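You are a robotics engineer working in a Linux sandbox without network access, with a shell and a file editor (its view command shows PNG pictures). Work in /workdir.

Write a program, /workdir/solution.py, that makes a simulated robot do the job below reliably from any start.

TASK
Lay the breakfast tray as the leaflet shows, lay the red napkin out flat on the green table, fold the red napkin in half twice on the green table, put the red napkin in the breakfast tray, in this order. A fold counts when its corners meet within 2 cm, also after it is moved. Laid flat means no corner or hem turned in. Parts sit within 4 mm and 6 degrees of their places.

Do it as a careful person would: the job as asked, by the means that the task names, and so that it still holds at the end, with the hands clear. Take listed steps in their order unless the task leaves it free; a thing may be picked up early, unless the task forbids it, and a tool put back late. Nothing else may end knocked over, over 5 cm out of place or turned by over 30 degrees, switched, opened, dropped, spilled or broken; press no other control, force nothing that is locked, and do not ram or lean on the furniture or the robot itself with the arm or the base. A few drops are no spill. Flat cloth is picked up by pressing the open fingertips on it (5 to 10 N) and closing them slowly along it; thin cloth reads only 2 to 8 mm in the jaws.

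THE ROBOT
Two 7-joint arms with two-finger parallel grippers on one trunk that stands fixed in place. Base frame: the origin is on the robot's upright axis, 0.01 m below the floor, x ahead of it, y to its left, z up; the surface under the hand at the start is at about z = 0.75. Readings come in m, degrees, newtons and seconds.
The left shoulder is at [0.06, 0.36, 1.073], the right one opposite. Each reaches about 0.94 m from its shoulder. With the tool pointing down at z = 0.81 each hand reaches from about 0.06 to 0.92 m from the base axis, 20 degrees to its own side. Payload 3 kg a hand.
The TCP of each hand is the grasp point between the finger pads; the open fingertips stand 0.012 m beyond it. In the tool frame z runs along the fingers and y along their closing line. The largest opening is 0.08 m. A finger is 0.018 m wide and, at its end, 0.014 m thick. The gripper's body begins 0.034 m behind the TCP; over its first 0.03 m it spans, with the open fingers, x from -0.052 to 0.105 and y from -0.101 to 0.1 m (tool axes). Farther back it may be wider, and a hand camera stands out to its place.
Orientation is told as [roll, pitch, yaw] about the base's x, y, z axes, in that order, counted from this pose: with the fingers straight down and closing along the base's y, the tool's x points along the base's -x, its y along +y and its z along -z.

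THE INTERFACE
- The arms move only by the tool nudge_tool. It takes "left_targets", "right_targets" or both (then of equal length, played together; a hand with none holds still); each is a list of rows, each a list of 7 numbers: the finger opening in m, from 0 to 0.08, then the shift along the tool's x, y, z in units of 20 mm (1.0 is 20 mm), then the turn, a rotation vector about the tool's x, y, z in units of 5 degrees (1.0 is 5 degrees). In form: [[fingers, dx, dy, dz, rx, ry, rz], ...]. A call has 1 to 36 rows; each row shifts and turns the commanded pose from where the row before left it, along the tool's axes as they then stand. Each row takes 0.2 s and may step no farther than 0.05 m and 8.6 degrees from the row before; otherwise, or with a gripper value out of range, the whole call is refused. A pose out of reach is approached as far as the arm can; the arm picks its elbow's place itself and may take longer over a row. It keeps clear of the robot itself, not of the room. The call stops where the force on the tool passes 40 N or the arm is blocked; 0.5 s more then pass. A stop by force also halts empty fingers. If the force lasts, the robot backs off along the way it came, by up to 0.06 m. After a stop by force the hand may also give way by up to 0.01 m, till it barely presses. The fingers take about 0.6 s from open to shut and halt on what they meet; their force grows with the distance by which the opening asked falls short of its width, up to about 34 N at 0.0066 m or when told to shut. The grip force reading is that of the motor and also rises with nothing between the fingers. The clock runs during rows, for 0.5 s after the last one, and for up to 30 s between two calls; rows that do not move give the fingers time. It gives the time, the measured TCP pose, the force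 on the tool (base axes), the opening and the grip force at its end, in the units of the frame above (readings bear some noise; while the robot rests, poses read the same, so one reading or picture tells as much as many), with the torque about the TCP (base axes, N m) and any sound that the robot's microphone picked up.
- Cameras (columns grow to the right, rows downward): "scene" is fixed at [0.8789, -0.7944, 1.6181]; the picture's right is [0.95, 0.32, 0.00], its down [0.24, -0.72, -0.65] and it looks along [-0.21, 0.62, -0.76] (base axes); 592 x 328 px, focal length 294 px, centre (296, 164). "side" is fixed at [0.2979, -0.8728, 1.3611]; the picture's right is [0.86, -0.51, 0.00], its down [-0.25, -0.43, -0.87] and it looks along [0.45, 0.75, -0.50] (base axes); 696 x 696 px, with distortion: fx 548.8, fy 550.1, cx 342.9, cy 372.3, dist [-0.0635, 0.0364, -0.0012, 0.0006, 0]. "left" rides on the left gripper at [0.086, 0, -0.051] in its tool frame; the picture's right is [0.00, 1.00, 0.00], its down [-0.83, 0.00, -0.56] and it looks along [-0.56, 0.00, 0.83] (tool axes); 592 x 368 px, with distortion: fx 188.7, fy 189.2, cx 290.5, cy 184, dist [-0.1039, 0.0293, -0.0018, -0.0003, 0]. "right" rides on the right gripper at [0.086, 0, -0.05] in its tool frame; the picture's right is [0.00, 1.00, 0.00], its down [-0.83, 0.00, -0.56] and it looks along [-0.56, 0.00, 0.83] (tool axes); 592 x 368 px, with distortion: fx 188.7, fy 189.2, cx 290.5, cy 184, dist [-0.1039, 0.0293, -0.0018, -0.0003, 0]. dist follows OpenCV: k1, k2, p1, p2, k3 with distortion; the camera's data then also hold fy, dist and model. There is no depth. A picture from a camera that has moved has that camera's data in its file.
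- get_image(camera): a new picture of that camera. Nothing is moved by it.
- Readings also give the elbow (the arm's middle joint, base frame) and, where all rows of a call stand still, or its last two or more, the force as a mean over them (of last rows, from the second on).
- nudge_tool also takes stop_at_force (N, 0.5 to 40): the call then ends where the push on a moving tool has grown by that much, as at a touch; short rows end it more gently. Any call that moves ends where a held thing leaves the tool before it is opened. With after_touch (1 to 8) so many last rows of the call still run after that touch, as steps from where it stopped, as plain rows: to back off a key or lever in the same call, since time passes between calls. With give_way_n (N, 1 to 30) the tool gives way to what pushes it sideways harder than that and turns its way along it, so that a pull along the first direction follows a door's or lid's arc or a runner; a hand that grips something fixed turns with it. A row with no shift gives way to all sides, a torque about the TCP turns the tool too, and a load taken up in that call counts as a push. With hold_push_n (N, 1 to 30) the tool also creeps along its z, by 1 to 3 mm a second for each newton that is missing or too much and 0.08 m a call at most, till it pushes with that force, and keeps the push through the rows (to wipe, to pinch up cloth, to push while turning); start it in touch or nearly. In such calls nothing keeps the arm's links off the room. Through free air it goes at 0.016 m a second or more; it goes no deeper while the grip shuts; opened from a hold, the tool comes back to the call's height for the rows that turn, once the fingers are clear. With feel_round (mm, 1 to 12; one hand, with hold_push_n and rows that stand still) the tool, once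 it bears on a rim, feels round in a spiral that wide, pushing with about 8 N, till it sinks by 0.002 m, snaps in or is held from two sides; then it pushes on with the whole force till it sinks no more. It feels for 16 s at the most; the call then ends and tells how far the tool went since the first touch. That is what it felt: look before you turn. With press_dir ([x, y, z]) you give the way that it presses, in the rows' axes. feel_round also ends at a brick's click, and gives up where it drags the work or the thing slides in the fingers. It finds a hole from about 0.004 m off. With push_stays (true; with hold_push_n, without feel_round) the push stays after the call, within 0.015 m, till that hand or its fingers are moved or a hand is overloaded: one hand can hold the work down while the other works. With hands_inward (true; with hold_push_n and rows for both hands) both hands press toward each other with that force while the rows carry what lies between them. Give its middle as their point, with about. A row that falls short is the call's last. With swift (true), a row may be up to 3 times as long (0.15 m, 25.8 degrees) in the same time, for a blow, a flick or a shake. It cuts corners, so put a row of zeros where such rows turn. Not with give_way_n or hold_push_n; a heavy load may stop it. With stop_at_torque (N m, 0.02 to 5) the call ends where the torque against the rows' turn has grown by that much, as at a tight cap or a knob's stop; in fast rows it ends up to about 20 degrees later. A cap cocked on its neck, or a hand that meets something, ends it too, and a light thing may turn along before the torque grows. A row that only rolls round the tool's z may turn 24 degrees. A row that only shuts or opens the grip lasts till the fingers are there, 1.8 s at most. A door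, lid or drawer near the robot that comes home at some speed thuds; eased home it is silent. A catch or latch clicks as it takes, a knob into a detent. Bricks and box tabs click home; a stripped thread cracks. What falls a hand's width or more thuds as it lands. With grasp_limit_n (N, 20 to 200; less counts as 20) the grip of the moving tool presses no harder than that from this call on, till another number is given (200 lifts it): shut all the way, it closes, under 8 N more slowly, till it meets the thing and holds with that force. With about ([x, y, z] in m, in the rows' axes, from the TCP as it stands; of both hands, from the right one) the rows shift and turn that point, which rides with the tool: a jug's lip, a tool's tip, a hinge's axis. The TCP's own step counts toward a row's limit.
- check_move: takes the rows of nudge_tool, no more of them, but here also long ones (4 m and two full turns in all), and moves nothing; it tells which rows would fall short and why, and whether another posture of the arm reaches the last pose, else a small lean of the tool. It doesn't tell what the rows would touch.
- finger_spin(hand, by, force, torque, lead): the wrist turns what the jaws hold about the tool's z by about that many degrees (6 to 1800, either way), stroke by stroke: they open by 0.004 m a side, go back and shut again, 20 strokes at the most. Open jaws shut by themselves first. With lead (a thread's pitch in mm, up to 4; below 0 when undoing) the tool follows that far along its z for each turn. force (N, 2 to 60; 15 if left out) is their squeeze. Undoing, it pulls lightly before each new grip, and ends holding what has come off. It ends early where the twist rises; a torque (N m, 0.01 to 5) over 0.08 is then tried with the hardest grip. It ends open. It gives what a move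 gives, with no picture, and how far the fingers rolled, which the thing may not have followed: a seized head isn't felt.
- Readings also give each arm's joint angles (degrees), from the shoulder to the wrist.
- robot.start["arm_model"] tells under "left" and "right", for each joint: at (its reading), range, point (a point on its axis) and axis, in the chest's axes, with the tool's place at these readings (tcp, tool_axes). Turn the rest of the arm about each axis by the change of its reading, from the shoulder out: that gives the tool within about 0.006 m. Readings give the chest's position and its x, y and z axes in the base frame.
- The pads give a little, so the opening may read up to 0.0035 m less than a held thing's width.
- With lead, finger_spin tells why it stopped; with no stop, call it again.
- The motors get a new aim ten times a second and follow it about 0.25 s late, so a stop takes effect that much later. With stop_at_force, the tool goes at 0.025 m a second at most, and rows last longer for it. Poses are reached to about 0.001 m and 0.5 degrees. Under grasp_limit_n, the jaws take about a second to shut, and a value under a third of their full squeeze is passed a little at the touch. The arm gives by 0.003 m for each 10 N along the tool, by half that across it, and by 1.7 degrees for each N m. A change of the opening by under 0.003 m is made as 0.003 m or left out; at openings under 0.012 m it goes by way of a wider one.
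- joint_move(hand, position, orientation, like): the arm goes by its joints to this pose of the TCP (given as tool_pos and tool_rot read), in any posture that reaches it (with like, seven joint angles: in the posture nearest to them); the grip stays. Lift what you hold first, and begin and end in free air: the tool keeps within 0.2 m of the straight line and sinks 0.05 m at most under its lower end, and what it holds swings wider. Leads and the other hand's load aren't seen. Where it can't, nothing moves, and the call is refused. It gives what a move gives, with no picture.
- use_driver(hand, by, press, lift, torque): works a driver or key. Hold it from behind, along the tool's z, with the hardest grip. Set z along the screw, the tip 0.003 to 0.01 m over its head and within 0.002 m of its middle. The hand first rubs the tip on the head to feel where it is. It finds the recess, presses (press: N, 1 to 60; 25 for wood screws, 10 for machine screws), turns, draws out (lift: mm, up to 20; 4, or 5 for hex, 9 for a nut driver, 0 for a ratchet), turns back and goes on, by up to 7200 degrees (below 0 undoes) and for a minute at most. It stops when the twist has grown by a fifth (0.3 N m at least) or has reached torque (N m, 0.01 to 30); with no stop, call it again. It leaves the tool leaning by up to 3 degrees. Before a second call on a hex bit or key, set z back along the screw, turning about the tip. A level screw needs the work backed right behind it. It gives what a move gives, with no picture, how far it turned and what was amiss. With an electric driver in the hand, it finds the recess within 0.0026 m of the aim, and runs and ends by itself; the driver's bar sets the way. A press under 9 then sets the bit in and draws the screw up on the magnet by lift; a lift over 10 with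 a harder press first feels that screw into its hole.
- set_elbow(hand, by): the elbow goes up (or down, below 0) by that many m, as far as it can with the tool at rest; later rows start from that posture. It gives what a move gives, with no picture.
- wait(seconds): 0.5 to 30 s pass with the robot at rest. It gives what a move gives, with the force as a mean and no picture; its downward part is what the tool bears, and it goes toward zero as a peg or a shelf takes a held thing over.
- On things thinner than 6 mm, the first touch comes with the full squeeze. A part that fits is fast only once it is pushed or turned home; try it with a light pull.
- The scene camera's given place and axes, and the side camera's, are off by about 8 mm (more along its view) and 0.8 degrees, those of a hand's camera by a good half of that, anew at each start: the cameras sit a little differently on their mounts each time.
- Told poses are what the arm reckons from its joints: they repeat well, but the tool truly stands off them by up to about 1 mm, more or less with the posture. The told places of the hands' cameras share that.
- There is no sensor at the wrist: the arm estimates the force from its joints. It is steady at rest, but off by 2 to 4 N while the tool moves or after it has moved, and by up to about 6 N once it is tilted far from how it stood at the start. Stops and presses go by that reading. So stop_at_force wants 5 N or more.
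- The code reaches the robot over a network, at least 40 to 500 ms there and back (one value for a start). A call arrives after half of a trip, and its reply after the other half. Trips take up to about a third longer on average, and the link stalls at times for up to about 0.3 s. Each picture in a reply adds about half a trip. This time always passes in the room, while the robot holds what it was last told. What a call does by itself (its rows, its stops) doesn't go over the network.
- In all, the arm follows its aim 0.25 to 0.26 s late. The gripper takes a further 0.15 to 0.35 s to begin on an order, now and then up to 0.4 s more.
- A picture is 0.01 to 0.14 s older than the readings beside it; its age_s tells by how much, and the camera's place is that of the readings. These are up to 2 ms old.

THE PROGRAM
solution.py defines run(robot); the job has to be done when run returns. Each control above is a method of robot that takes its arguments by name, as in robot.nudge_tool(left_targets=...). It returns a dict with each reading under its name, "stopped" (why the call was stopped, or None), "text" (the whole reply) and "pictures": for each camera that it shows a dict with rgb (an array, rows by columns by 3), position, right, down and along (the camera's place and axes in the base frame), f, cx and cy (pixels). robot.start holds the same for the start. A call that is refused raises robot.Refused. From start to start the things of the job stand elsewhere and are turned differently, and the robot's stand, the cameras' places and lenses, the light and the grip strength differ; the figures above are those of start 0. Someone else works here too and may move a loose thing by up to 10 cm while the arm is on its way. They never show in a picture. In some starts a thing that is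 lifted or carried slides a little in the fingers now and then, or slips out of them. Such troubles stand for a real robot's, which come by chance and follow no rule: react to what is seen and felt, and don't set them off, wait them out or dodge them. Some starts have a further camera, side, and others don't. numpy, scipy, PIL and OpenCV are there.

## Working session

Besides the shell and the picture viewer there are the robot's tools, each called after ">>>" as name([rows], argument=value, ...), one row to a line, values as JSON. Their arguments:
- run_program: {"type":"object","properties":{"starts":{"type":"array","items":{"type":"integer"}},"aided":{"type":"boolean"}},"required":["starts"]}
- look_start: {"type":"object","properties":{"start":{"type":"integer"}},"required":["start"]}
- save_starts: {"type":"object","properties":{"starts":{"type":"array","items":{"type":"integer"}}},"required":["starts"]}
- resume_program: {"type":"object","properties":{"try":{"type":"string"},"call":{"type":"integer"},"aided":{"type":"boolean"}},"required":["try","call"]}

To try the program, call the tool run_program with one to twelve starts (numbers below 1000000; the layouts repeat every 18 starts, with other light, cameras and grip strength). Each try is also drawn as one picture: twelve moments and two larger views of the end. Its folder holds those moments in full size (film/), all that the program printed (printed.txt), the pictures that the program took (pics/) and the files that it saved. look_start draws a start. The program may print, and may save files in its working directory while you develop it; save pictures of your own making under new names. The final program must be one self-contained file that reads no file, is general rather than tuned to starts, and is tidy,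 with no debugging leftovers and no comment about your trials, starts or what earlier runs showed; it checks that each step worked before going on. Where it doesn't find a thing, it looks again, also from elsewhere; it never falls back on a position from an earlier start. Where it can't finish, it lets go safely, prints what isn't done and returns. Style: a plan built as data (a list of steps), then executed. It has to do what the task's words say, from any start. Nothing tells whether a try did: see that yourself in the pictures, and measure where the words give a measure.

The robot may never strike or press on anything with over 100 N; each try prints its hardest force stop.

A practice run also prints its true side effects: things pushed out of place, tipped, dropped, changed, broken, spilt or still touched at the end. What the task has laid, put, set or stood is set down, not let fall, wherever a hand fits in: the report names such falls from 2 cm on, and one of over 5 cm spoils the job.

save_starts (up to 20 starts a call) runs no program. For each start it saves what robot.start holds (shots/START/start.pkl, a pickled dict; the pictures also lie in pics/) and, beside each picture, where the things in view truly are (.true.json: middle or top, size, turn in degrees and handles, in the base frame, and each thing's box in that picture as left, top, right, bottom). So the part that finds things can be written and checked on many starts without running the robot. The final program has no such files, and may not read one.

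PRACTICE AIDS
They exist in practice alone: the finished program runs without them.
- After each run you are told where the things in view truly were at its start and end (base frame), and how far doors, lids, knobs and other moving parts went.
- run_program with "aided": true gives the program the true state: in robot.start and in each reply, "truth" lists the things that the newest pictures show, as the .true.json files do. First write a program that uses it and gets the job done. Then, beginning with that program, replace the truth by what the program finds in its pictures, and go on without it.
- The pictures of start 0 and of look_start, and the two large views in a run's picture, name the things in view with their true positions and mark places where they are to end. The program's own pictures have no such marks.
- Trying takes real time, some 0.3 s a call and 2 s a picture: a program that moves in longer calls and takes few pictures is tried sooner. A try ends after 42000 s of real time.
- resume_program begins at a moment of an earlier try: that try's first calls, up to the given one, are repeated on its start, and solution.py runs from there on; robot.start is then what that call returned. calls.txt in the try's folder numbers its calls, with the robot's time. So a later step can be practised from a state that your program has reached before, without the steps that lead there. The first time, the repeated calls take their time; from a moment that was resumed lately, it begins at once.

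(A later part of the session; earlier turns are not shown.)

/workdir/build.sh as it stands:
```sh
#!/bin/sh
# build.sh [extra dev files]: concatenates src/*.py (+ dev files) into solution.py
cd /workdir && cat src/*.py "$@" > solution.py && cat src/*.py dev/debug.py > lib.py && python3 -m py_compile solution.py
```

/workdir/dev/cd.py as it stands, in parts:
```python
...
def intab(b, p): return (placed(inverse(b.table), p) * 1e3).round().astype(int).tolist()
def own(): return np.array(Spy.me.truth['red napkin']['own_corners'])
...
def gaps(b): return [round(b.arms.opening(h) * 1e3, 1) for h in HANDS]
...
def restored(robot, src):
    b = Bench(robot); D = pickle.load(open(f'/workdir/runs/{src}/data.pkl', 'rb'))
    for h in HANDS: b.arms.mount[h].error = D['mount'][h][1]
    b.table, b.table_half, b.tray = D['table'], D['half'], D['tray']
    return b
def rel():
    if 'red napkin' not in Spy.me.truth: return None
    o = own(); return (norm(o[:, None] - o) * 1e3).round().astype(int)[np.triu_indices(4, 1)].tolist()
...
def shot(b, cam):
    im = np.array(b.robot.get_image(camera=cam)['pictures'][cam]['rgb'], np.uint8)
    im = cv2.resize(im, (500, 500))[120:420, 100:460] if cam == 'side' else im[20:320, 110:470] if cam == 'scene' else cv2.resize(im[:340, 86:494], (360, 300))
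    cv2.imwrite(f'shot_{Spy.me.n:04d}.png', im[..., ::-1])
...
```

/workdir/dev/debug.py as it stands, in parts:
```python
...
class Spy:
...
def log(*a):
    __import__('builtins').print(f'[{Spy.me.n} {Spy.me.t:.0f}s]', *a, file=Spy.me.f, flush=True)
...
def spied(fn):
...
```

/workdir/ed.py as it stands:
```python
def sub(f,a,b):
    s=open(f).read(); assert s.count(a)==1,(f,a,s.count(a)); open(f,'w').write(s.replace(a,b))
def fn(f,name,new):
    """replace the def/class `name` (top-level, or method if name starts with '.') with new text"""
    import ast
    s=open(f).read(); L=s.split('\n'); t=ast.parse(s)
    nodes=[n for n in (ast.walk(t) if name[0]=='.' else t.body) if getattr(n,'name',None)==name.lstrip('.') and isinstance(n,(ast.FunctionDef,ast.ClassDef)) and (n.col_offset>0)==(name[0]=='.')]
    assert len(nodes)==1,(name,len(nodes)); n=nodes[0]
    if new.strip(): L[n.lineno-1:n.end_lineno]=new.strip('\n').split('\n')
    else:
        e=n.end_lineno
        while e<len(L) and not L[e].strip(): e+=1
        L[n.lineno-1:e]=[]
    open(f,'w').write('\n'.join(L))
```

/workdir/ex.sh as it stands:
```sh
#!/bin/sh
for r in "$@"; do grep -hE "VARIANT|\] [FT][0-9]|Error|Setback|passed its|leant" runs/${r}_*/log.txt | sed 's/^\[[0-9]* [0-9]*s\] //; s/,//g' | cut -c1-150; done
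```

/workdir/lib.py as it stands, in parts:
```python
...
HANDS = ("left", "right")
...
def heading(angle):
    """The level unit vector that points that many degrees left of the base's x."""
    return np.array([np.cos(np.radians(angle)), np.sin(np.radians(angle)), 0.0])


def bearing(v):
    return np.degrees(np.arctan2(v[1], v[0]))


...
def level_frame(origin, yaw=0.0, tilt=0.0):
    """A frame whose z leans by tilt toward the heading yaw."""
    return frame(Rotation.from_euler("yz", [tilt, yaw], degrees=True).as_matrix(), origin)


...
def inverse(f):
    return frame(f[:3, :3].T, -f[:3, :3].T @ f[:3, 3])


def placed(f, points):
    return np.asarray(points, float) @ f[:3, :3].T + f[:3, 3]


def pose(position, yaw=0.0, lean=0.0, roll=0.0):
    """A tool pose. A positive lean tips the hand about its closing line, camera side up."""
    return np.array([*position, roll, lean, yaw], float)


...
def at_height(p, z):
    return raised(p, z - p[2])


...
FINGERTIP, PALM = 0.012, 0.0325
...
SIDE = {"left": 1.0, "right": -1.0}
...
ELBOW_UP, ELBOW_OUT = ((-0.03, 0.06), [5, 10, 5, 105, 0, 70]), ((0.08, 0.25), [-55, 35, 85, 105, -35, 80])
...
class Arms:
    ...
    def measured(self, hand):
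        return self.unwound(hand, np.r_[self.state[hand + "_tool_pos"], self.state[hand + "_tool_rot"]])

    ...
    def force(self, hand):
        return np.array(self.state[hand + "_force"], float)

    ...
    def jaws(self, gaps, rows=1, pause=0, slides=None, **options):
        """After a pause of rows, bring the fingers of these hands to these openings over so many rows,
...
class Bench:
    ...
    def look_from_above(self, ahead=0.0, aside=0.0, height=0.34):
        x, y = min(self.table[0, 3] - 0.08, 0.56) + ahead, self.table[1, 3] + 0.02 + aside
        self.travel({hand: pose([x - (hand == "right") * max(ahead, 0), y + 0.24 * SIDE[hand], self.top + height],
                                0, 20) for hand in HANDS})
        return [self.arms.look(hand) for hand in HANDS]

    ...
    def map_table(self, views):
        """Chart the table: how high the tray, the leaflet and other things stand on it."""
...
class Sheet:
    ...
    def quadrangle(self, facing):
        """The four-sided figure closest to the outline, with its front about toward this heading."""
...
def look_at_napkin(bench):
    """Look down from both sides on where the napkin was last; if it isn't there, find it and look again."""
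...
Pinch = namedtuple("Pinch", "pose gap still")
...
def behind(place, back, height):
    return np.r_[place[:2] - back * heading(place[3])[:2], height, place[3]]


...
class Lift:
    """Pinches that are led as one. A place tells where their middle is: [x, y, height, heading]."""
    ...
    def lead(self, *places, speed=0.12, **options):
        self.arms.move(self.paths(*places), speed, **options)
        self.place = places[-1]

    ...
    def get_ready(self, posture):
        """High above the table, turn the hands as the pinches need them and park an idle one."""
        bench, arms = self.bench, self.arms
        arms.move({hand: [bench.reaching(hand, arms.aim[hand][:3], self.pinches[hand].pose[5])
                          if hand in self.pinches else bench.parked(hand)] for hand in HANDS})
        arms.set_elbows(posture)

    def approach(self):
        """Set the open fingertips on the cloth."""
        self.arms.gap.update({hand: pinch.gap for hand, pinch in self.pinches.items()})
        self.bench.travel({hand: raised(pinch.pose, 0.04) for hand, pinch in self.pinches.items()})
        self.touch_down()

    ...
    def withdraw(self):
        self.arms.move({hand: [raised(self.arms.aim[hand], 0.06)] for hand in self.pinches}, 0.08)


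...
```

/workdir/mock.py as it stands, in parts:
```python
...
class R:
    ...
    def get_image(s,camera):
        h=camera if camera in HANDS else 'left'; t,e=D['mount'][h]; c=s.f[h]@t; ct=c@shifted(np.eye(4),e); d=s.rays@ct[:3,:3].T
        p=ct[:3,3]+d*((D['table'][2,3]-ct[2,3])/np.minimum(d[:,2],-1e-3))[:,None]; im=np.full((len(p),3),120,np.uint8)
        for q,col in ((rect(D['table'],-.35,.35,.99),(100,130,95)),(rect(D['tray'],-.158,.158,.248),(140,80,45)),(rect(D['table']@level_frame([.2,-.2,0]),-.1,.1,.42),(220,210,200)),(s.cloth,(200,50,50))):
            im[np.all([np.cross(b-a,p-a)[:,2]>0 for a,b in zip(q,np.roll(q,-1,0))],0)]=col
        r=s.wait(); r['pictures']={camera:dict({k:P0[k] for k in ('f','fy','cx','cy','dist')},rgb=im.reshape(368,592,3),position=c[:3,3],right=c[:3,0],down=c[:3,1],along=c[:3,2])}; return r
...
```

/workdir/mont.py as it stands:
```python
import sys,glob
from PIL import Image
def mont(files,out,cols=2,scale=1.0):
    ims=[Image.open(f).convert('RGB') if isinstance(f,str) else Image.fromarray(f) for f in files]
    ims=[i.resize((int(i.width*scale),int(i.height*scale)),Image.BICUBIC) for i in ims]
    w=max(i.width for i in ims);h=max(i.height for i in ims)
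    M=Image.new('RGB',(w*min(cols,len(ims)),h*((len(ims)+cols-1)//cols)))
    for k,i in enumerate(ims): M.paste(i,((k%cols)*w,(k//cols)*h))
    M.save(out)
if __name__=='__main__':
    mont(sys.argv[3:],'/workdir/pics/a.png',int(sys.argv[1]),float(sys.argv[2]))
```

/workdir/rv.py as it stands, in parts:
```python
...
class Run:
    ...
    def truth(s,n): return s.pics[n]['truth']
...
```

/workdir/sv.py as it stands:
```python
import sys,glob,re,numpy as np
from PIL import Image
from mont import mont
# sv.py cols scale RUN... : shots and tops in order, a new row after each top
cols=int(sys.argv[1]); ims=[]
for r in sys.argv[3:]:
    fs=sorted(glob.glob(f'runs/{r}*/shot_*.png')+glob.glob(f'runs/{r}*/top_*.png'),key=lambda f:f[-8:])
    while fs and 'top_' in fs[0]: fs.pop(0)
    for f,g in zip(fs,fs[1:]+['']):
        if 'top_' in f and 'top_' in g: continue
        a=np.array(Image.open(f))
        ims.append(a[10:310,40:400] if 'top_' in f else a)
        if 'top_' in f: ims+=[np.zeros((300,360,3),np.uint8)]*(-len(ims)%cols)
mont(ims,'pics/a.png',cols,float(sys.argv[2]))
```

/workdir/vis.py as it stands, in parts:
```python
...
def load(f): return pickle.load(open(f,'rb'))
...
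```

```bash
cd /workdir && python3 t7.py 042 | cut -c1-200 | head -50; cat src/20_shapes.py | sed -n 1,129p | grep -nE "HAND_BODY|FINGERTIP|def finger_points|OPEN" -A2 | head -30
```

```text
start2 [346 777s] FOLD 1 0.05 9 l2.3 r2.3 [370, 369, 12, 8, 375, 373]
   look_ [-4 5 4] [-11 13 -1]
   F1    [-4 -3 3] [-35 7 -1]
   HALF  [-4 7 2] [-10 16 -1]
   HANG  [24 6 2] [11 1 -3]
   lay   [3 5 -9] [7 2 -1]
   push_ [4 5 -10] [8 1 -1]
start2 [637 1527s] FOLD 1 0.05 9 l2.3 r2.0 [376, 376, 38, 11, 353, 352]
   look_ [-5 -12 10] [1 7 0]
   F1    [-4 -7 11] [2 -2 0]
   HALF  [-9 -8 11] [0 4 0]
   HANG  [19 -8 7] [2 2 0]
   lay   [29 -25 0] [12 1 0]
   push_ [29 -25 0] [12 0 0]
start2 [666 1589s] FOLD 2 0.06 9 l2.3 r3.2 [12, 17, 37, 28, 39, 35]
   look_ [190 95 0] [165 65 0] [-186 95 0] [-186 84 0]
   F1    [164 96 0] [145 66 0] [-134 95 0] [-166 78 3]
   HALF  [145 96 0] [127 65 0] [-113 99 0] [-146 82 3]
   HANG  [23 98 35] [2 71 38] [-32 95 60] [-29 79 36]
   lay   [-145 104 0] [-140 66 3] [-131 105 0] [-159 96 2]
   push_ [-187 103 0] [-181 67 3] [-175 105 0] [-201 95 2]
start4 [398 792s] FOLD 1 0.05 9 l2.1 r2.1 [376, 377, 17, 10, 366, 368]
   look_ [-4 -1 4] [-1 -1 -2]
   F1    [0 -3 2] [2 -6 -6]
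   HALF  [-3 -3 3] [1 -1 -5]
   HANG  [10 -5 2] [13 -7 0]
   lay   [10 -1 0] [11 -9 -9]
   push_ [10 -1 0] [10 -10 -9]
start4 [427 852s] FOLD 2 0.06 5 l2.1 r3.2 [20, 126, 108, 144, 126, 21]
   look_ [188 92 1] [186 82 1] [-189 84 1] [-180 94 10]
   F1    [165 91 4] [172 79 1] [-177 71 1] [-161 85 11]
   HALF  [147 89 3] [154 77 1] [-162 68 1] [-145 82 11]
   HANG  [20 87 30] [24 -32 1] [-55 10 1] [-6 82 30]
   lay   [-140 96 4] [-215 -26 1] [-213 -6 3] [-163 85 10]
   push_ [-179 96 5] [-256 -25 1] [-254 -5 3] [-197 86 11]
start9 [568 1182s] FOLD 1 0.05 9 l2.4 r2.4 [362, 380, 9, 25, 354, 373]
   look_ [5 -11 -2] [3 -14 -18]
   F1    [8 -13 -2] [5 -24 -18]
   HALF  [1 -7 -2] [4 -16 -18]
   HANG  [6 -4 1] [23 -18 -3]
   lay   [-3 -8 -3] [3 -19 -17]
   push_ [-3 -8 -3] [3 -19 -17]
start9 [631 1308s] FOLD 1 0.05 9 l2.4 r2.4 [363, 370, 10, 16, 367, 374]
   look_ [-1 1 -1] [3 -7 -10]
   F1    [0 4 -1] [-1 -7 -9]
   HALF  [-4 7 0] [-2 -6 -9]
   HANG  [4 3 0] [9 -3 -2]
   lay   [6 5 -6] [5 -8 -13]
   push_ [6 5 -6] [5 -8 -13]
start10 [574 1266s] FOLD 1 0.05 9 l2.0 r2.0 [9, 373, 370, 369, 366, 10]
8:FINGERTIP, PALM = 0.012, 0.0325
9:OPEN = 0.08
10-PAD_EDGES = 0.001 * np.array([
11-    [[9.3, 49.1, 9.2], [9.3, 38.8, 9.0]], [[9.2, 49.2, -6.0], [9.2, 49.4, 8.9]],
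--
14:HAND_BODY = np.vstack([box((-0.019, 0.019), (-0.104, 0.104), (-0.06, -0.034), 0.016),
15-                       box((-0.032, 0.032), (-0.104, 0.104), (-0.11, -0.07), 0.03),
16-                       box((-0.052, -0.03), (-0.02, 0.02), (-0.083, -0.043), 0.016),
--
33:def finger_points(gap):
34-    """Points that fill the two fingers, in the tool's frame."""
35:    one = np.vstack([box((-0.009, 0.009), (0, 0.014), (-0.006, FINGERTIP)),
36-                     box((-0.01, 0.01), (0.01, 0.027), (-0.034, -0.022))]) + [0, gap / 2, 0]
37-    return np.vstack([one, one * [1, -1, 1]])
```

```bash
cd /workdir && sed -n 62,80p dev/e7.py | cut -c1-200; cat > dev/e9.py <<'E'
import json
def variant():
    q = json.load(open('/workdir/dev/queue.json')); json.dump(q[1:], open('/workdir/dev/queue.json', 'w')); log('VARIANT', q[0]); return q[0]
def inframe(f): return (placed(inverse(f), own()) * 1e3).round().astype(int).tolist()
def strip_frame(b, sheet):
    q = sheet.quadrangle(0)
    if q.sides[0] < q.sides[1]: q = sheet.quadrangle(-80)
    if q.sides[0] < q.sides[1]: q = sheet.quadrangle(80)
    c = q.corners
    return level_frame(at_height(c.mean(axis=0), b.top), bearing(c[0] + c[3] - c[1] - c[2])), q
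def both(b, tag, S, cams=('side',)):
    for c in cams: shot(b, c)
    log(tag, inframe(S), gaps(b))
def turn_over(b, P):
    arms = b.arms
    sheet = look_at_napkin(b); S, q = strip_frame(b, sheet); yaw = bearing(S[:, 0]); log('F0', inframe(S), intab(b, S[:3, 3]), round(yaw))
    way = P.get('way', -1)   # direction of the fold along S.x
    g = P.get('gap', .05); c = placed(inverse(S), q.corners)
    ends = dict(left=c[0], right=c[3]) if way < 0 else dict(left=c[1], right=c[2])
    open_side = np.sign(placed(inverse(S), own())[:, 1].mean())
    pinches = {}
    for h in HANDS:
        inset = P.get('hi', .018) if SIDE[h] == open_side else P.get('ci', .011)
        p = pose(placed(S, [ends[h][0] + way * (g / 2 + P.get('m', .017)), ends[h][1] - SIDE[h] * inset, FINGERTIP]), yaw - 90 * SIDE[h])
        pinches[h] = Pinch(p, g, P.get('still', 1) * np.sign(way * S[:3, 0] @ heading(p[5] + 90)))
    lift = Lift(b, pinches, yaw + (180 if way < 0 else 0))
    lift.get_ready(ELBOW_OUT); lift.approach()
    arms.jaws(dict.fromkeys(pinches, P.get('to', 0.0)), 12, 7, {h: p.still * p.gap / 2 for h, p in pinches.items()}, hold_push_n=P.get('push', 9), grasp_limit_n=P.get('lim', 21))
    both(b, 'F1', S)
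    d0 = abs(placed(inverse(S), lift.place[:3])[0]); start = lift.place.copy()
    def at(x, z): return behind(start, -(d0 + x), z)
    r = d0 * P.get('r', .95)
    arc = [at(-r * np.cos(a), FINGERTIP + r * P.get('h', .85) * np.sin(a)) for a in np.radians([20, 45, 70, 90, 110, 135, 155])]
    lift.lead(*arc[:3], speed=.06); both(b, 'F2', S, ('side', 'left', 'right'))
    lift.lead(*arc[3:], at(d0 - P.get('al', .012), FINGERTIP + P.get('z', .009)), speed=.06); both(b, 'F3', S)
    arms.jaws(dict.fromkeys(pinches, P.get('op', .05)), 3); both(b, 'F4', S, ('left',))
    lift.lead(behind(lift.place, -P.get('sw', .11), lift.place[2]), speed=.04); both(b, 'F5', S)
    lift.withdraw(); log('F6', rel()); look_at_napkin(b)
def run(robot):
    P = variant(); b = restored(robot, P.get('src', '034_start7')); b.map_table(b.look_from_above()); b.napkin = at_height(np.array(Spy.me.truth['red napkin']['centre']), b.top)
    globals()[P['f']](b, P)
run = spied(run)
E
echo '[{"f":"turn_over"}]' > dev/queue.json; ./build.sh dev/debug.py dev/cd.py dev/e9.py
```

```text
    packet, length = look_at_packet(b, bed[:3, 3]); shot(b, 'right')
def run(robot):
    P = variant()
    b = restored(robot, '034_start7'); b.map_table(b.look_from_above()); b.crease = -43; arms = b.arms
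    b.napkin = np.array(Spy.me.truth['red napkin']['centre'])
    fold = SECOND_FOLD._replace(gap=P.get('gap', .06)); globals()['HEM_INSET'] = P.get('inset', .018)
    sheet = look_at_napkin(b); lift, lane = lift_to_fold(b, sheet, fold); lift, lane = lift_to_fold(b, lift.look_closely(sheet), fold)
    log('F0', inlift(lift)); push = P.get('push', 9)
    if P.get('solo'):
        lift = Lift(b, {'right': lift.pinches['right']}, lift.place[3]); lift.take()
    elif 'two' in P:
        lift.approach(); squeeze(b, lift.pinches, push, 10, P['two']); log('F1a', inlift(lift), gaps(b)); shot(b, 'left'); shot(b, 'right')
        arms.follow({h: [at_height(arms.aim[h], b.top + FINGERTIP + .004)] for h in HANDS}, .02)
        arms.jaws(dict.fromkeys(HANDS, 0.0), 6, grasp_limit_n=20); shot(b, 'left')
    elif 'to' in P:
        lift.approach(); arms.jaws({'left': P['to'], 'right': 0.0}, P.get('rows', 12), 7, {'left': 0, 'right': 0}, hold_push_n=push, grasp_limit_n=P.get('lim', FIRM))
    elif 'first' in P:
        arms.gap.update(right=fold.gap, left=P['first'])
        b.travel({h: raised(p.pose, 0.04) for h, p in lift.pinches.items()})
```

>>> resume_program(try="034_start7", call=341, aided=true)

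```text
start 7: the program ran to its end; ended at 711 s after 29 calls; force stops 1, the hardest at 40 N; side effects: none; picture: runs/052_start7/film.png
truly, at the start (base frame, m): blue juice glass middle [0.682, 0.247, 0.79], turned -34.0 degrees; white egg cup middle [0.599, 0.129, 0.775], turned 44.0 degrees; small honey jar middle [0.743, 0.006, 0.772], turned -94.0 degrees; salt shaker middle [0.455, 0.145, 0.781], turned -88.0 degrees; white egg middle [0.517, 0.248, 0.768], turned 46.0 degrees; red napkin middle [0.606, -0.141, 0.769], its own corners [[0.62, -0.041, 0.756], [0.515, -0.115, 0.753], [0.532, -0.257, 0.749], [0.705, -0.144, 0.749]], 31% lying open; green table top [0.658, -0.129, 0.749], turned -88.0 degrees; breakfast tray top [0.488, -0.461, 0.755], turned -88.0 degrees; egg rest middle [0.391, 0.27, 0.756], turned -88.0 degrees; breakfast tray middle [0.522, -0.46, 0.758], turned -88.0 degrees
truly, at the end (base frame, m): blue juice glass middle [0.638, -0.375, 0.796], turned -35.0 degrees; white egg cup middle [0.641, -0.434, 0.781], turned -61.0 degrees; small honey jar middle [0.644, -0.491, 0.778], turned -49.0 degrees; salt shaker middle [0.646, -0.544, 0.787], turned -43.0 degrees; white egg middle [0.641, -0.434, 0.819], turned -148.0 degrees; red napkin middle [0.524, -0.069, 0.753], its own corners [[0.396, -0.065, 0.755], [0.452, -0.011, 0.761], [0.571, -0.014, 0.765], [0.393, -0.072, 0.75]], 27% lying open; green table top [0.658, -0.129, 0.749], turned -88.0 degrees; breakfast tray top [0.488, -0.462, 0.755], turned -88.0 degrees; egg rest middle [0.391, 0.27, 0.756], turned -88.0 degrees; breakfast tray leaflet middle [0.874, -0.341, 0.881], turned -84.0 degrees; breakfast tray middle [0.522, -0.46, 0.758],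 turned -88.0 degrees
```

```bash
cd /workdir && ./ex.sh 052; python3 sv.py 4 1 052
```

```text
VARIANT {'f': 'turn_over'}
F0 [[-181 91 5] [181 93 1] [186 92 0] [-188 85 0]] [-68 130 0] 46
F1 [[-177 87 6] [136 93 1] [171 89 0] [-185 81 1]] [2.1 3.2]
F2 [[-185 88 6] [43 96 69] [90 -5 0] [-192 81 1]] [2.1 2.8]
F3 [[-176 94 6] [-91 94 2] [-16 1 17] [-183 91 1]] [2.1 3.2]
F4 [[-176 96 6] [-98 95 3] [-17 4 16] [-183 93 1]] [50.0 50.0]
F5 [[-176 96 6] [-98 92 12] [-18 4 16] [-183 93 1]] [50.0 50.0]
F6 [78 183 9 119 86 188]
```

View /workdir/pics/a.png

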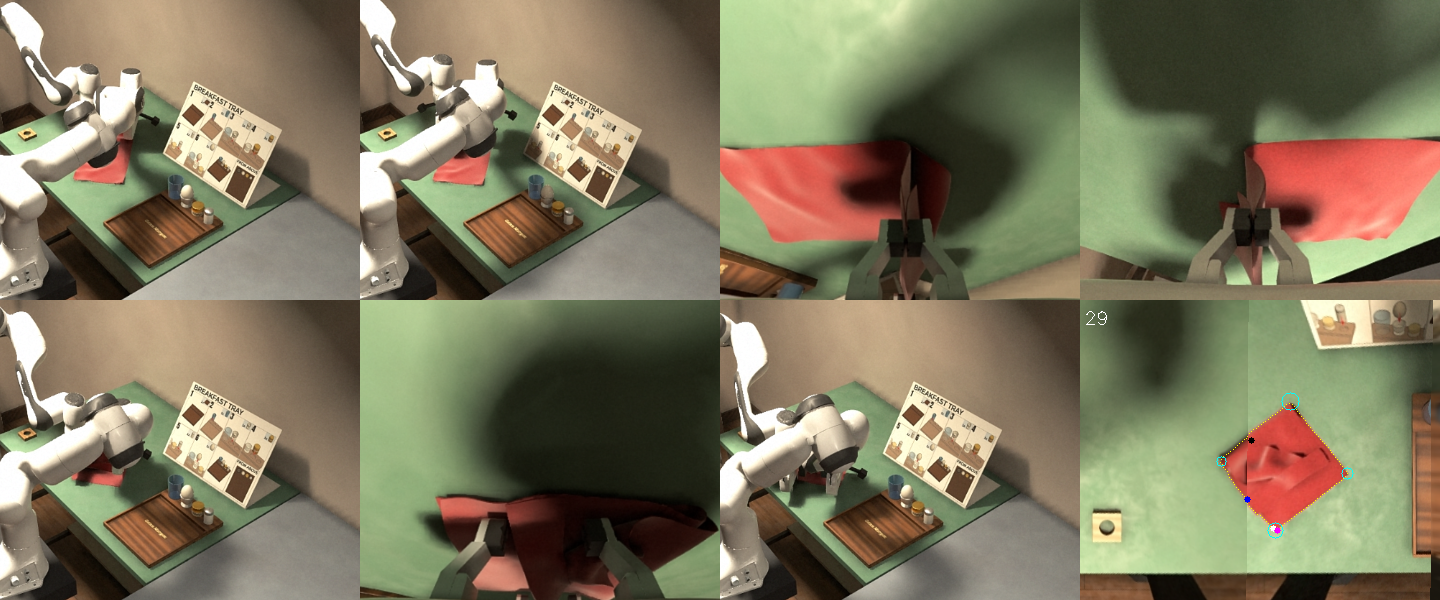

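```bash
cd /workdir && python3 - <<'E'
from ed import *
sub('dev/e9.py','def run(robot):','''def zoom(b, cam):
    im = np.array(b.robot.get_image(camera=cam)['pictures'][cam]['rgb'], np.float32)[150:320, 188:392]
    im = 255 * np.clip(im / np.percentile(im, 99), 0, 1) ** .6
    cv2.imwrite(f'shot_{Spy.me.n:04d}.png', cv2.resize(im, (360, 300), interpolation=cv2.INTER_CUBIC)[..., ::-1])
def middle_pinches(b, P):
    sheet = look_at_napkin(b); S, q = strip_frame(b, sheet); yaw = bearing(S[:, 0]); log('F0', inframe(S), intab(b, S[:3, 3]), round(yaw))
    c = placed(inverse(S), q.corners); open_side = np.sign(placed(inverse(S), own())[:, 1].mean())
    mids = dict(left=(c[0] + c[1]) / 2, right=(c[2] + c[3]) / 2)
    return S, {h: Pinch(pose(placed(S, [P.get('dx', 0), mids[h][1] - SIDE[h] * (P.get('hi', .018) if SIDE[h] == open_side else P.get('ci', .011)), FINGERTIP]), yaw - 90 * SIDE[h]), P.get('gap', .08), 0) for h in HANDS}
def stepwise(b, P):
    S, pinches = middle_pinches(b, P); lift = Lift(b, pinches, bearing(S[:, 0])); lift.get_ready(ELBOW_OUT); lift.approach()
    for k, g in enumerate([.08, .07, .06, .05, .04, .03, .02, .01, 0]):
        b.arms.jaws(dict.fromkeys(HANDS, g), 3, 7 if k == 0 else 1, dict(left=0, right=0), hold_push_n=P.get('push', 5), grasp_limit_n=21, push_stays=True)
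        zoom(b, 'left'); log('F1', g, inframe(S), gaps(b), [round(b.arms.force(h)[2]) for h in HANDS], [round(1e3 * (b.arms.measured(h)[2] - b.top - FINGERTIP), 1) for h in HANDS])
    zoom(b, 'right'); lift.lead(behind(lift.place, 0, .06)); zoom(b, 'left'); zoom(b, 'right'); log('F2', inframe(S))
def run(robot):''')
E
echo '[{"f":"stepwise"}]' > dev/queue.json; ./build.sh dev/debug.py dev/cd.py dev/e9.py
```

```text
(no output)
```

>>> resume_program(try="034_start7", call=341, aided=true)

```text
start 7: the program ran to its end; ended at 709 s after 35 calls; force stops 0; side effects: red napkin is still touched; picture: runs/053_start7/film.png
truly, at the start (base frame, m): blue juice glass middle [0.682, 0.247, 0.79], turned -34.0 degrees; white egg cup middle [0.599, 0.129, 0.775], turned 44.0 degrees; small honey jar middle [0.743, 0.006, 0.772], turned -94.0 degrees; salt shaker middle [0.455, 0.145, 0.781], turned -88.0 degrees; white egg middle [0.517, 0.248, 0.768], turned 46.0 degrees; red napkin middle [0.606, -0.141, 0.769], its own corners [[0.62, -0.041, 0.756], [0.515, -0.115, 0.753], [0.532, -0.257, 0.749], [0.705, -0.144, 0.749]], 31% lying open; green table top [0.658, -0.129, 0.749], turned -88.0 degrees; breakfast tray top [0.488, -0.461, 0.755], turned -88.0 degrees; egg rest middle [0.391, 0.27, 0.756], turned -88.0 degrees; breakfast tray middle [0.522, -0.46, 0.758], turned -88.0 degrees
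truly, at the end (base frame, m): blue juice glass middle [0.638, -0.375, 0.796], turned -35.0 degrees; white egg cup middle [0.641, -0.434, 0.781], turned -61.0 degrees; small honey jar middle [0.644, -0.491, 0.778], turned -49.0 degrees; salt shaker middle [0.646, -0.544, 0.787], turned -43.0 degrees; white egg middle [0.641, -0.434, 0.819], turned -148.0 degrees; red napkin middle [0.583, -0.003, 0.766], its own corners [[0.432, -0.035, 0.755], [0.609, 0.152, 0.75], [0.612, 0.156, 0.749], [0.429, -0.052, 0.751]], 38% lying open; green table top [0.658, -0.129, 0.749], turned -88.0 degrees; breakfast tray top [0.488, -0.462, 0.755], turned -88.0 degrees; egg rest middle [0.391, 0.27, 0.756], turned -88.0 degrees; breakfast tray leaflet middle [0.874, -0.341, 0.881], turned -84.0 degrees; breakfast tray middle [0.522, -0.46, 0.758], turned -88.0 degrees
[ WARN:0@22.649] global loadsave.cpp:1063 imwrite_ Unsupported depth image for selected encoder is fallbacked to CV_8U.
```

```bash
cd /workdir && ./ex.sh 053; python3 sv.py 4 1 053
```

```text
VARIANT {'f': 'stepwise'}
F0 [[-181 91 5] [181 94 1] [186 93 0] [-189 84 0]] [-68 130 0] 46
F1 0.08 [[-181 91 6] [181 94 1] [186 93 0] [-189 84 0]] [80.0 80.0] [4 6] [np.float64(2.8) np.float64(1.9)]
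F1 0.07 [[-176 90 6] [175 95 1] [180 95 0] [-184 84 0]] [69.3 68.6] [4 5] [np.float64(2.6) np.float64(1.9)]
F1 0.06 [[-172 90 6] [170 96 1] [174 95 0] [-180 84 0]] [59.2 59.2] [5 5] [np.float64(2.5) np.float64(1.9)]
F1 0.05 [[-167 90 6] [167 94 1] [171 94 0] [-175 83 0]] [49.7 49.3] [6 5] [np.float64(2.5) np.float64(1.9)]
F1 0.04 [[-162 89 6] [161 96 1] [165 94 0] [-170 83 0]] [39.2 38.8] [5 6] [np.float64(2.2) np.float64(1.9)]
F1 0.03 [[-157 89 6] [157 94 1] [161 94 0] [-165 83 0]] [29.0 28.7] [4 3] [np.float64(2.4) np.float64(2.1)]
F1 0.02 [[-152 88 6] [151 94 1] [155 94 0] [-161 82 0]] [18.9 19.2] [5 5] [np.float64(2.4) np.float64(2.0)]
F1 0.01 [[-147 89 7] [147 94 1] [152 94 0] [-158 82 1]] [9.5 8.0] [6 5] [np.float64(2.2) np.float64(2.0)]
F1 0 [[-143 88 7] [144 95 1] [148 94 0] [-158 78 3]] [2.8 3.2] [5 5] [np.float64(2.3) np.float64(2.0)]
F2 [[-129 90 6] [128 92 1] [133 93 0] [-144 81 2]]
```

View /workdir/pics/a.png

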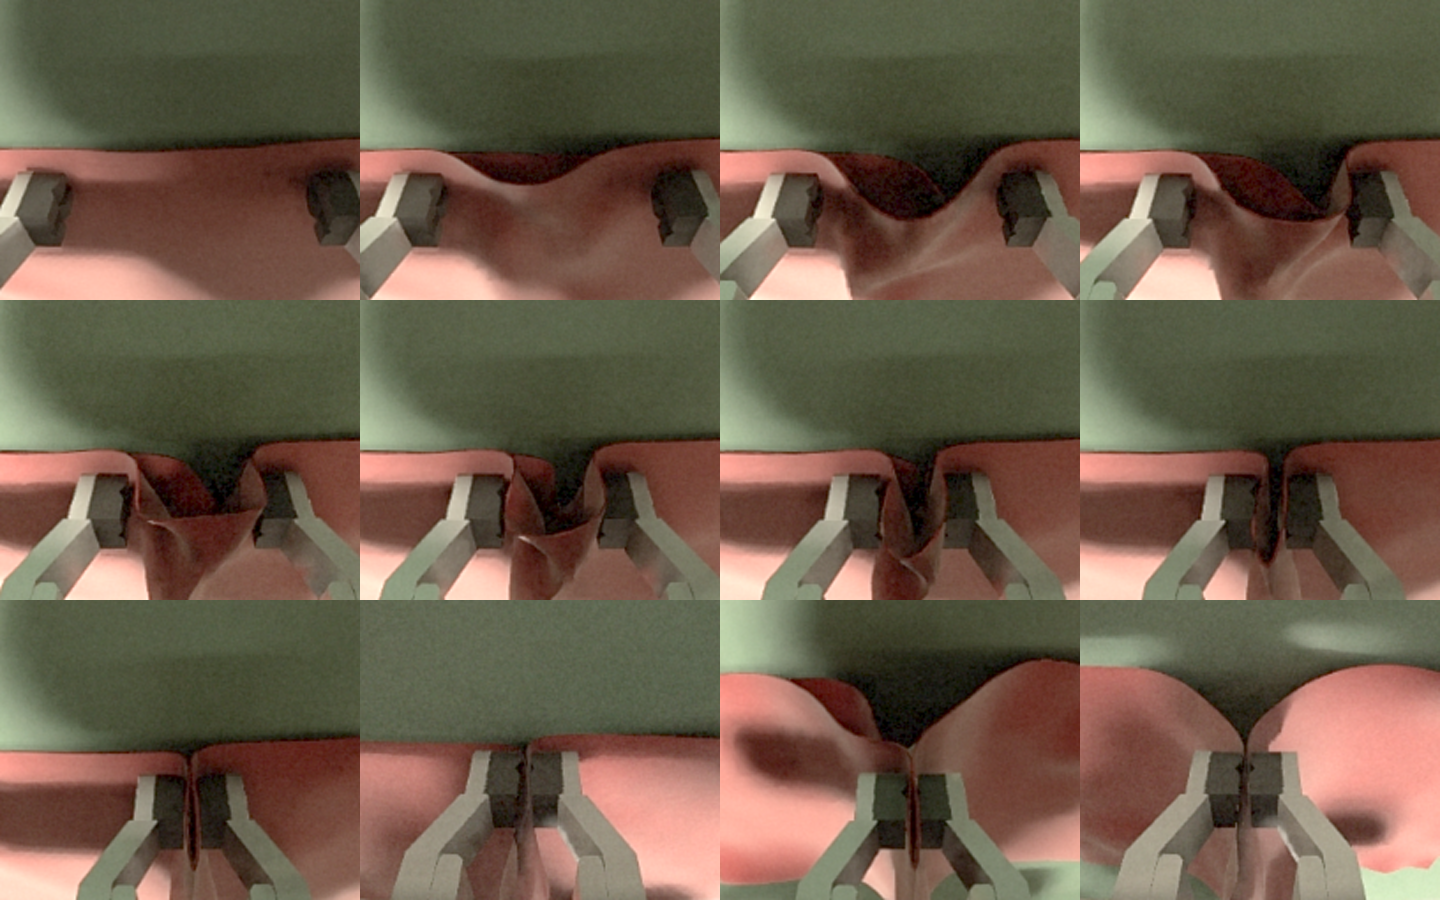

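```bash
cd /workdir; cat tops.py; python3 tops.py '051_start1' 6 0.62
```

```text
import sys,glob,os
from PIL import Image
from mont import mont
import numpy as np
# tops.py PATTERN cols scale [from [to]] : one row (or more) per run
d=sys.argv[1]; cols=int(sys.argv[2]); sc=float(sys.argv[3]); sl=slice(*[int(a) for a in sys.argv[4:]],*([None] if len(sys.argv)<6 else []))
ims=[]
for dd in sorted(glob.glob(f'runs/{d}'),key=lambda x:int(x.split('start')[1])):
    row=[np.array(Image.open(f))[15:,40:400] for f in sorted(glob.glob(dd+'/top_*.png'))[sl]]
    ims+=row+[np.zeros((295,360,3),np.uint8)]*(-len(row)%cols)
mont(ims,'pics/a.png',cols,sc)
```

View /workdir/pics/a.png

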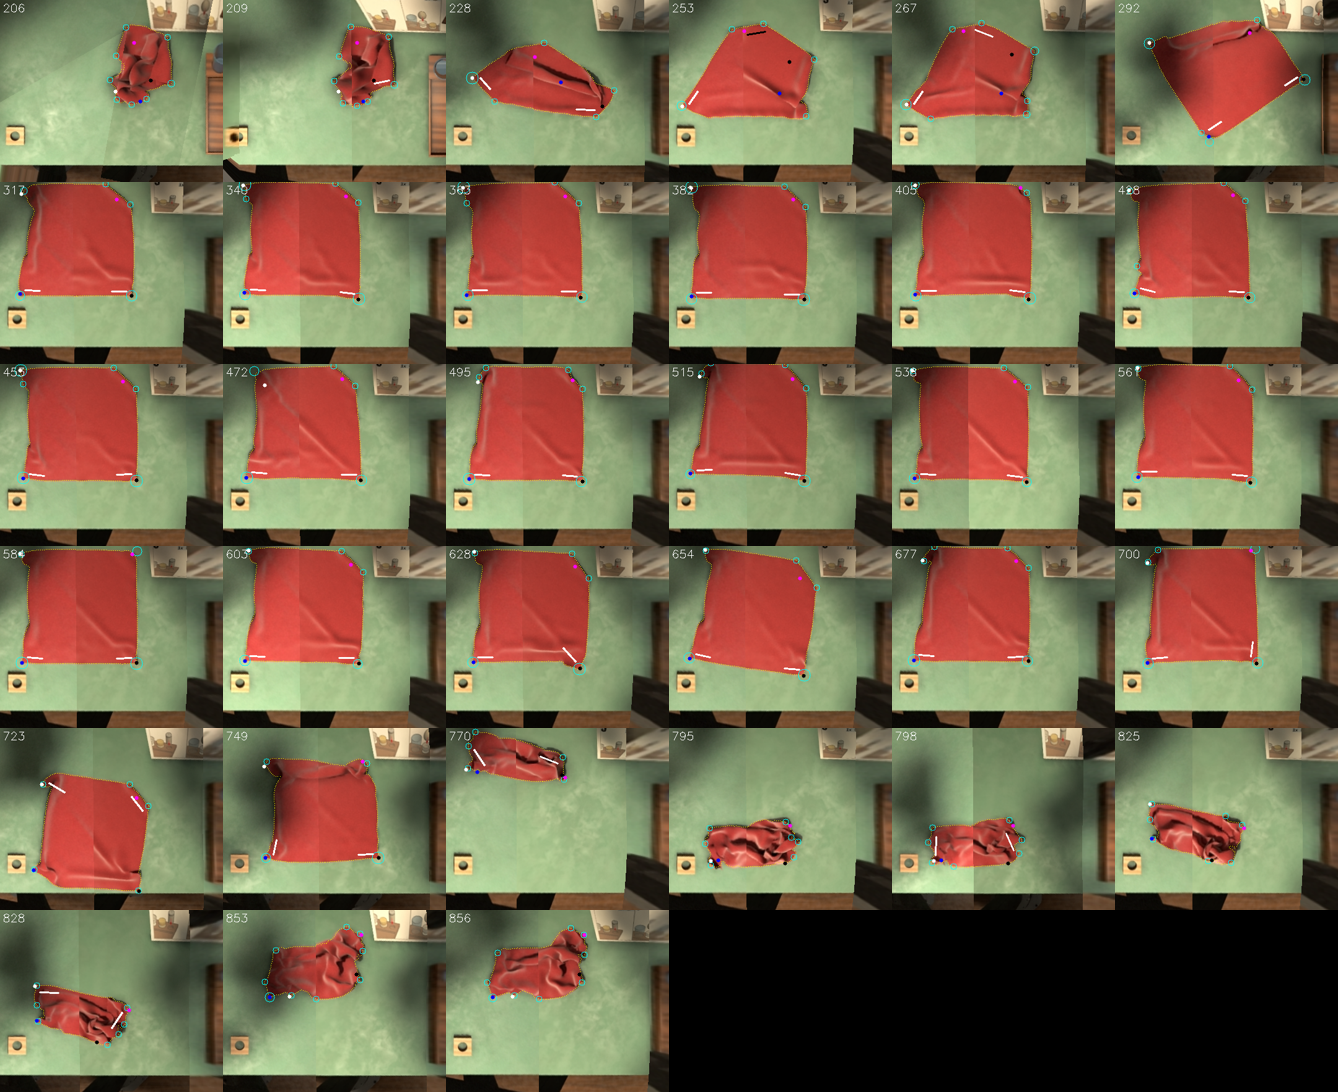

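```bash
cd /workdir && python3 tops.py '051_start2[78]' 9 0.46; cp pics/a.png pics/b.png; python3 tops.py '051_start[06]' 9 0.46
```

```text
(no output)
```

View /workdir/pics/b.png

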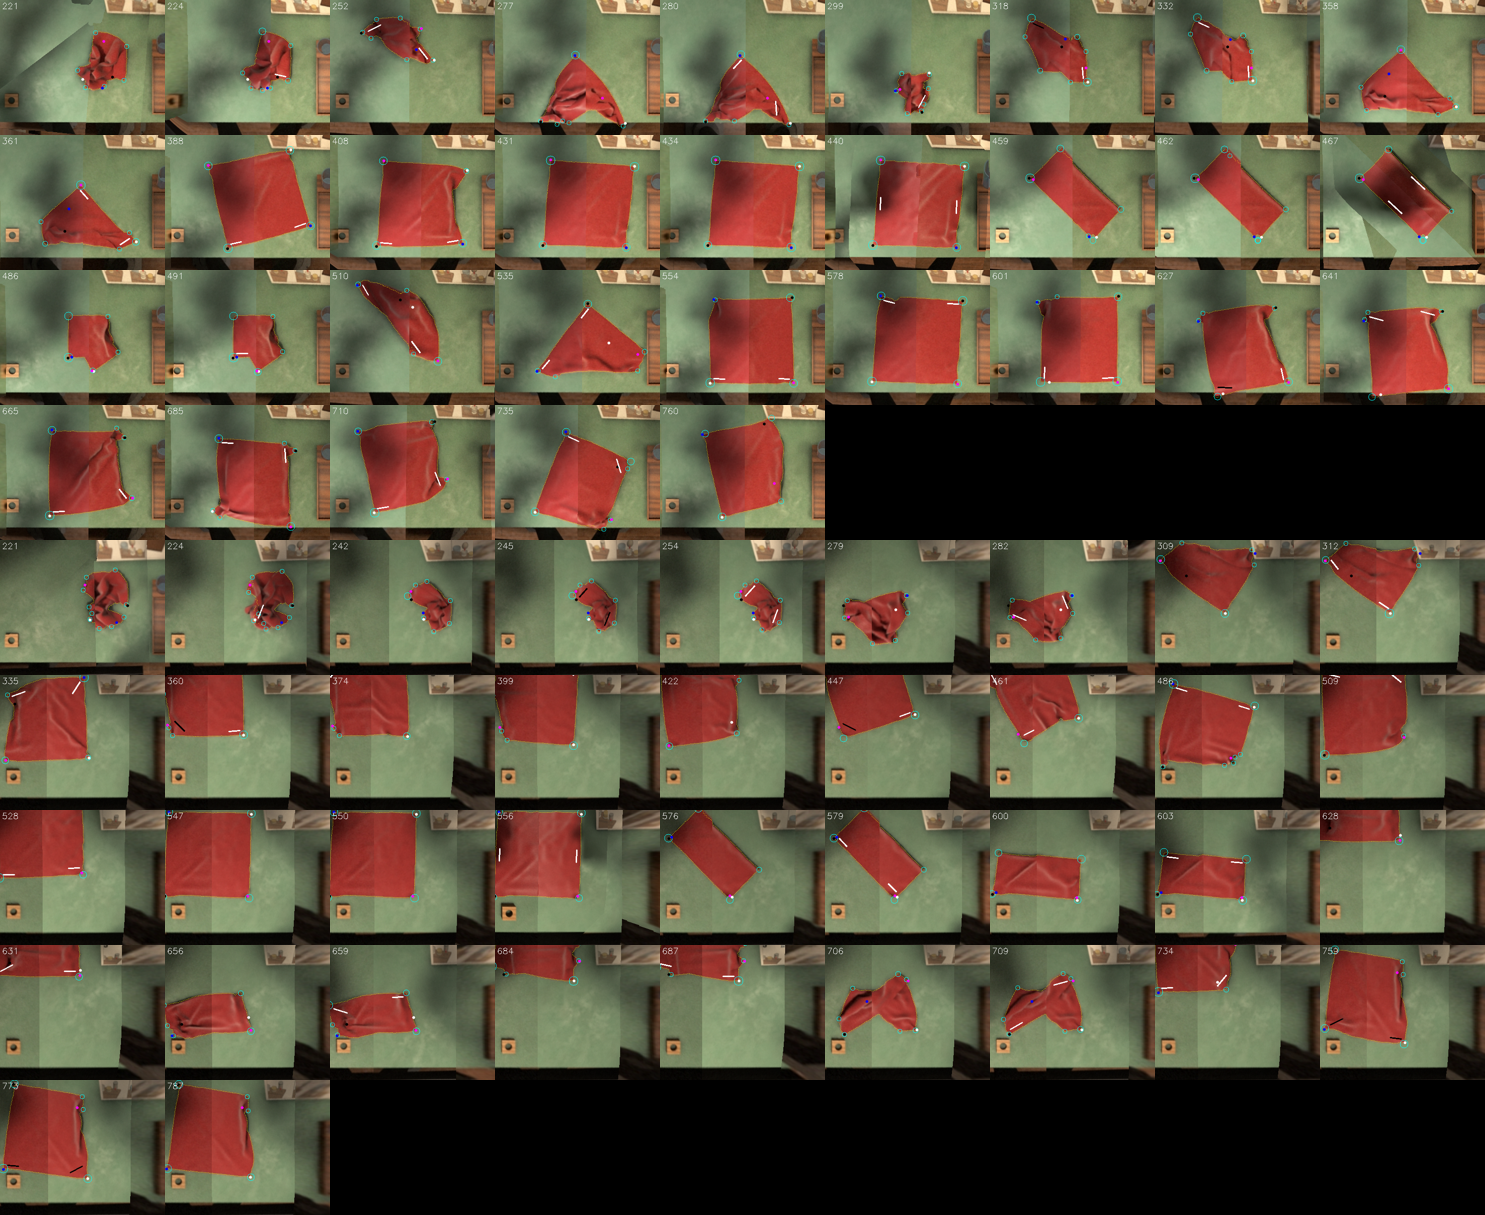

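View /workdir/pics/a.png

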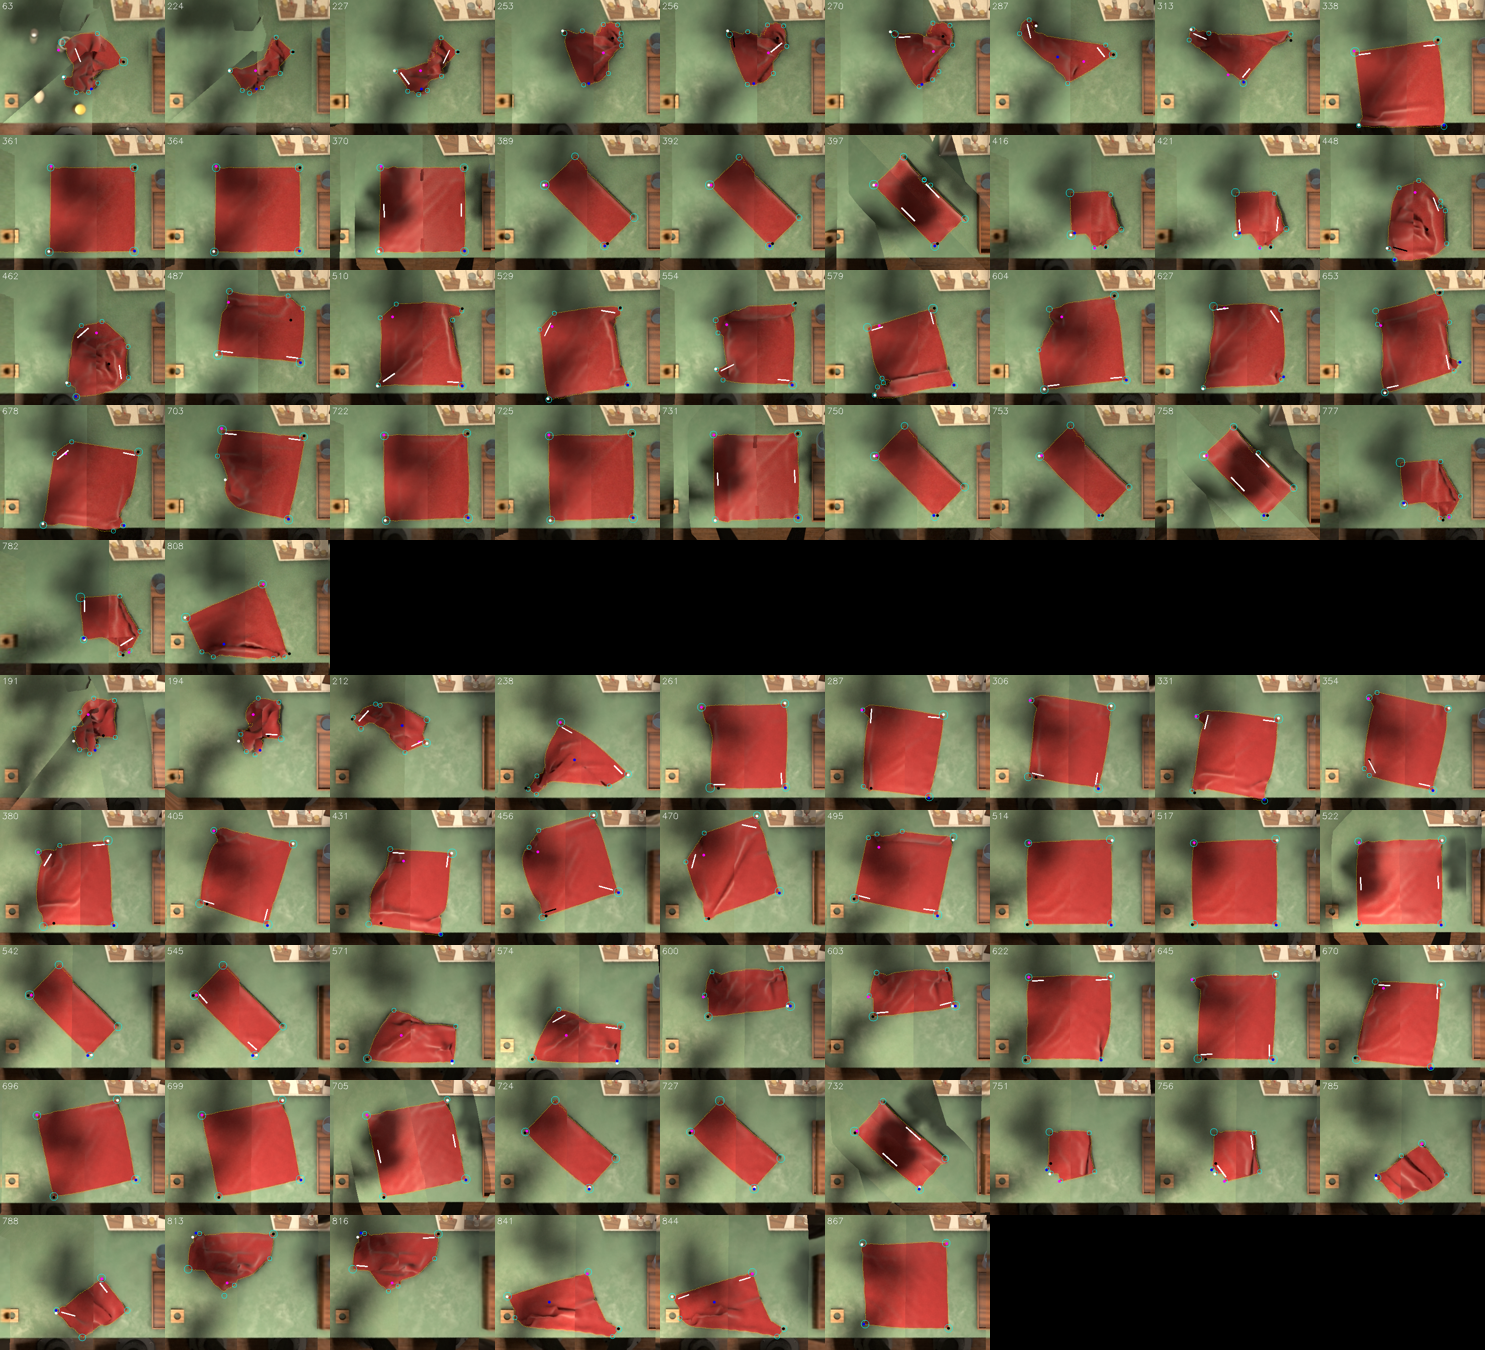

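```bash
cd /workdir; python3 - <<'E'
import numpy as np
from PIL import Image
from mont import mont
ims=[]
for s,n in [(1,317),(27,408),(27,627),(27,685),(0,510),(0,529),(6,261),(28,787)]:
    a=np.array(Image.open(f'runs/051_start{s}/top_{n:04d}.png')).astype(float)
    m=(a[...,0]>1.6*a[...,1])&(a[...,0]>1.6*a[...,2]); m[:,380:]=0; ys,xs=np.nonzero(m); cx=int(np.median(xs)); cy=int(np.clip(np.median(ys),120,190))
    a=a[cy-120:cy+120,max(cx-120,0):max(cx-120,0)+240]
    ims.append((255*np.clip(a/np.percentile(a,99),0,1)**.8).astype(np.uint8))
mont(ims,'pics/a.png',4,1.5)
E
```

```text
(no output)
```

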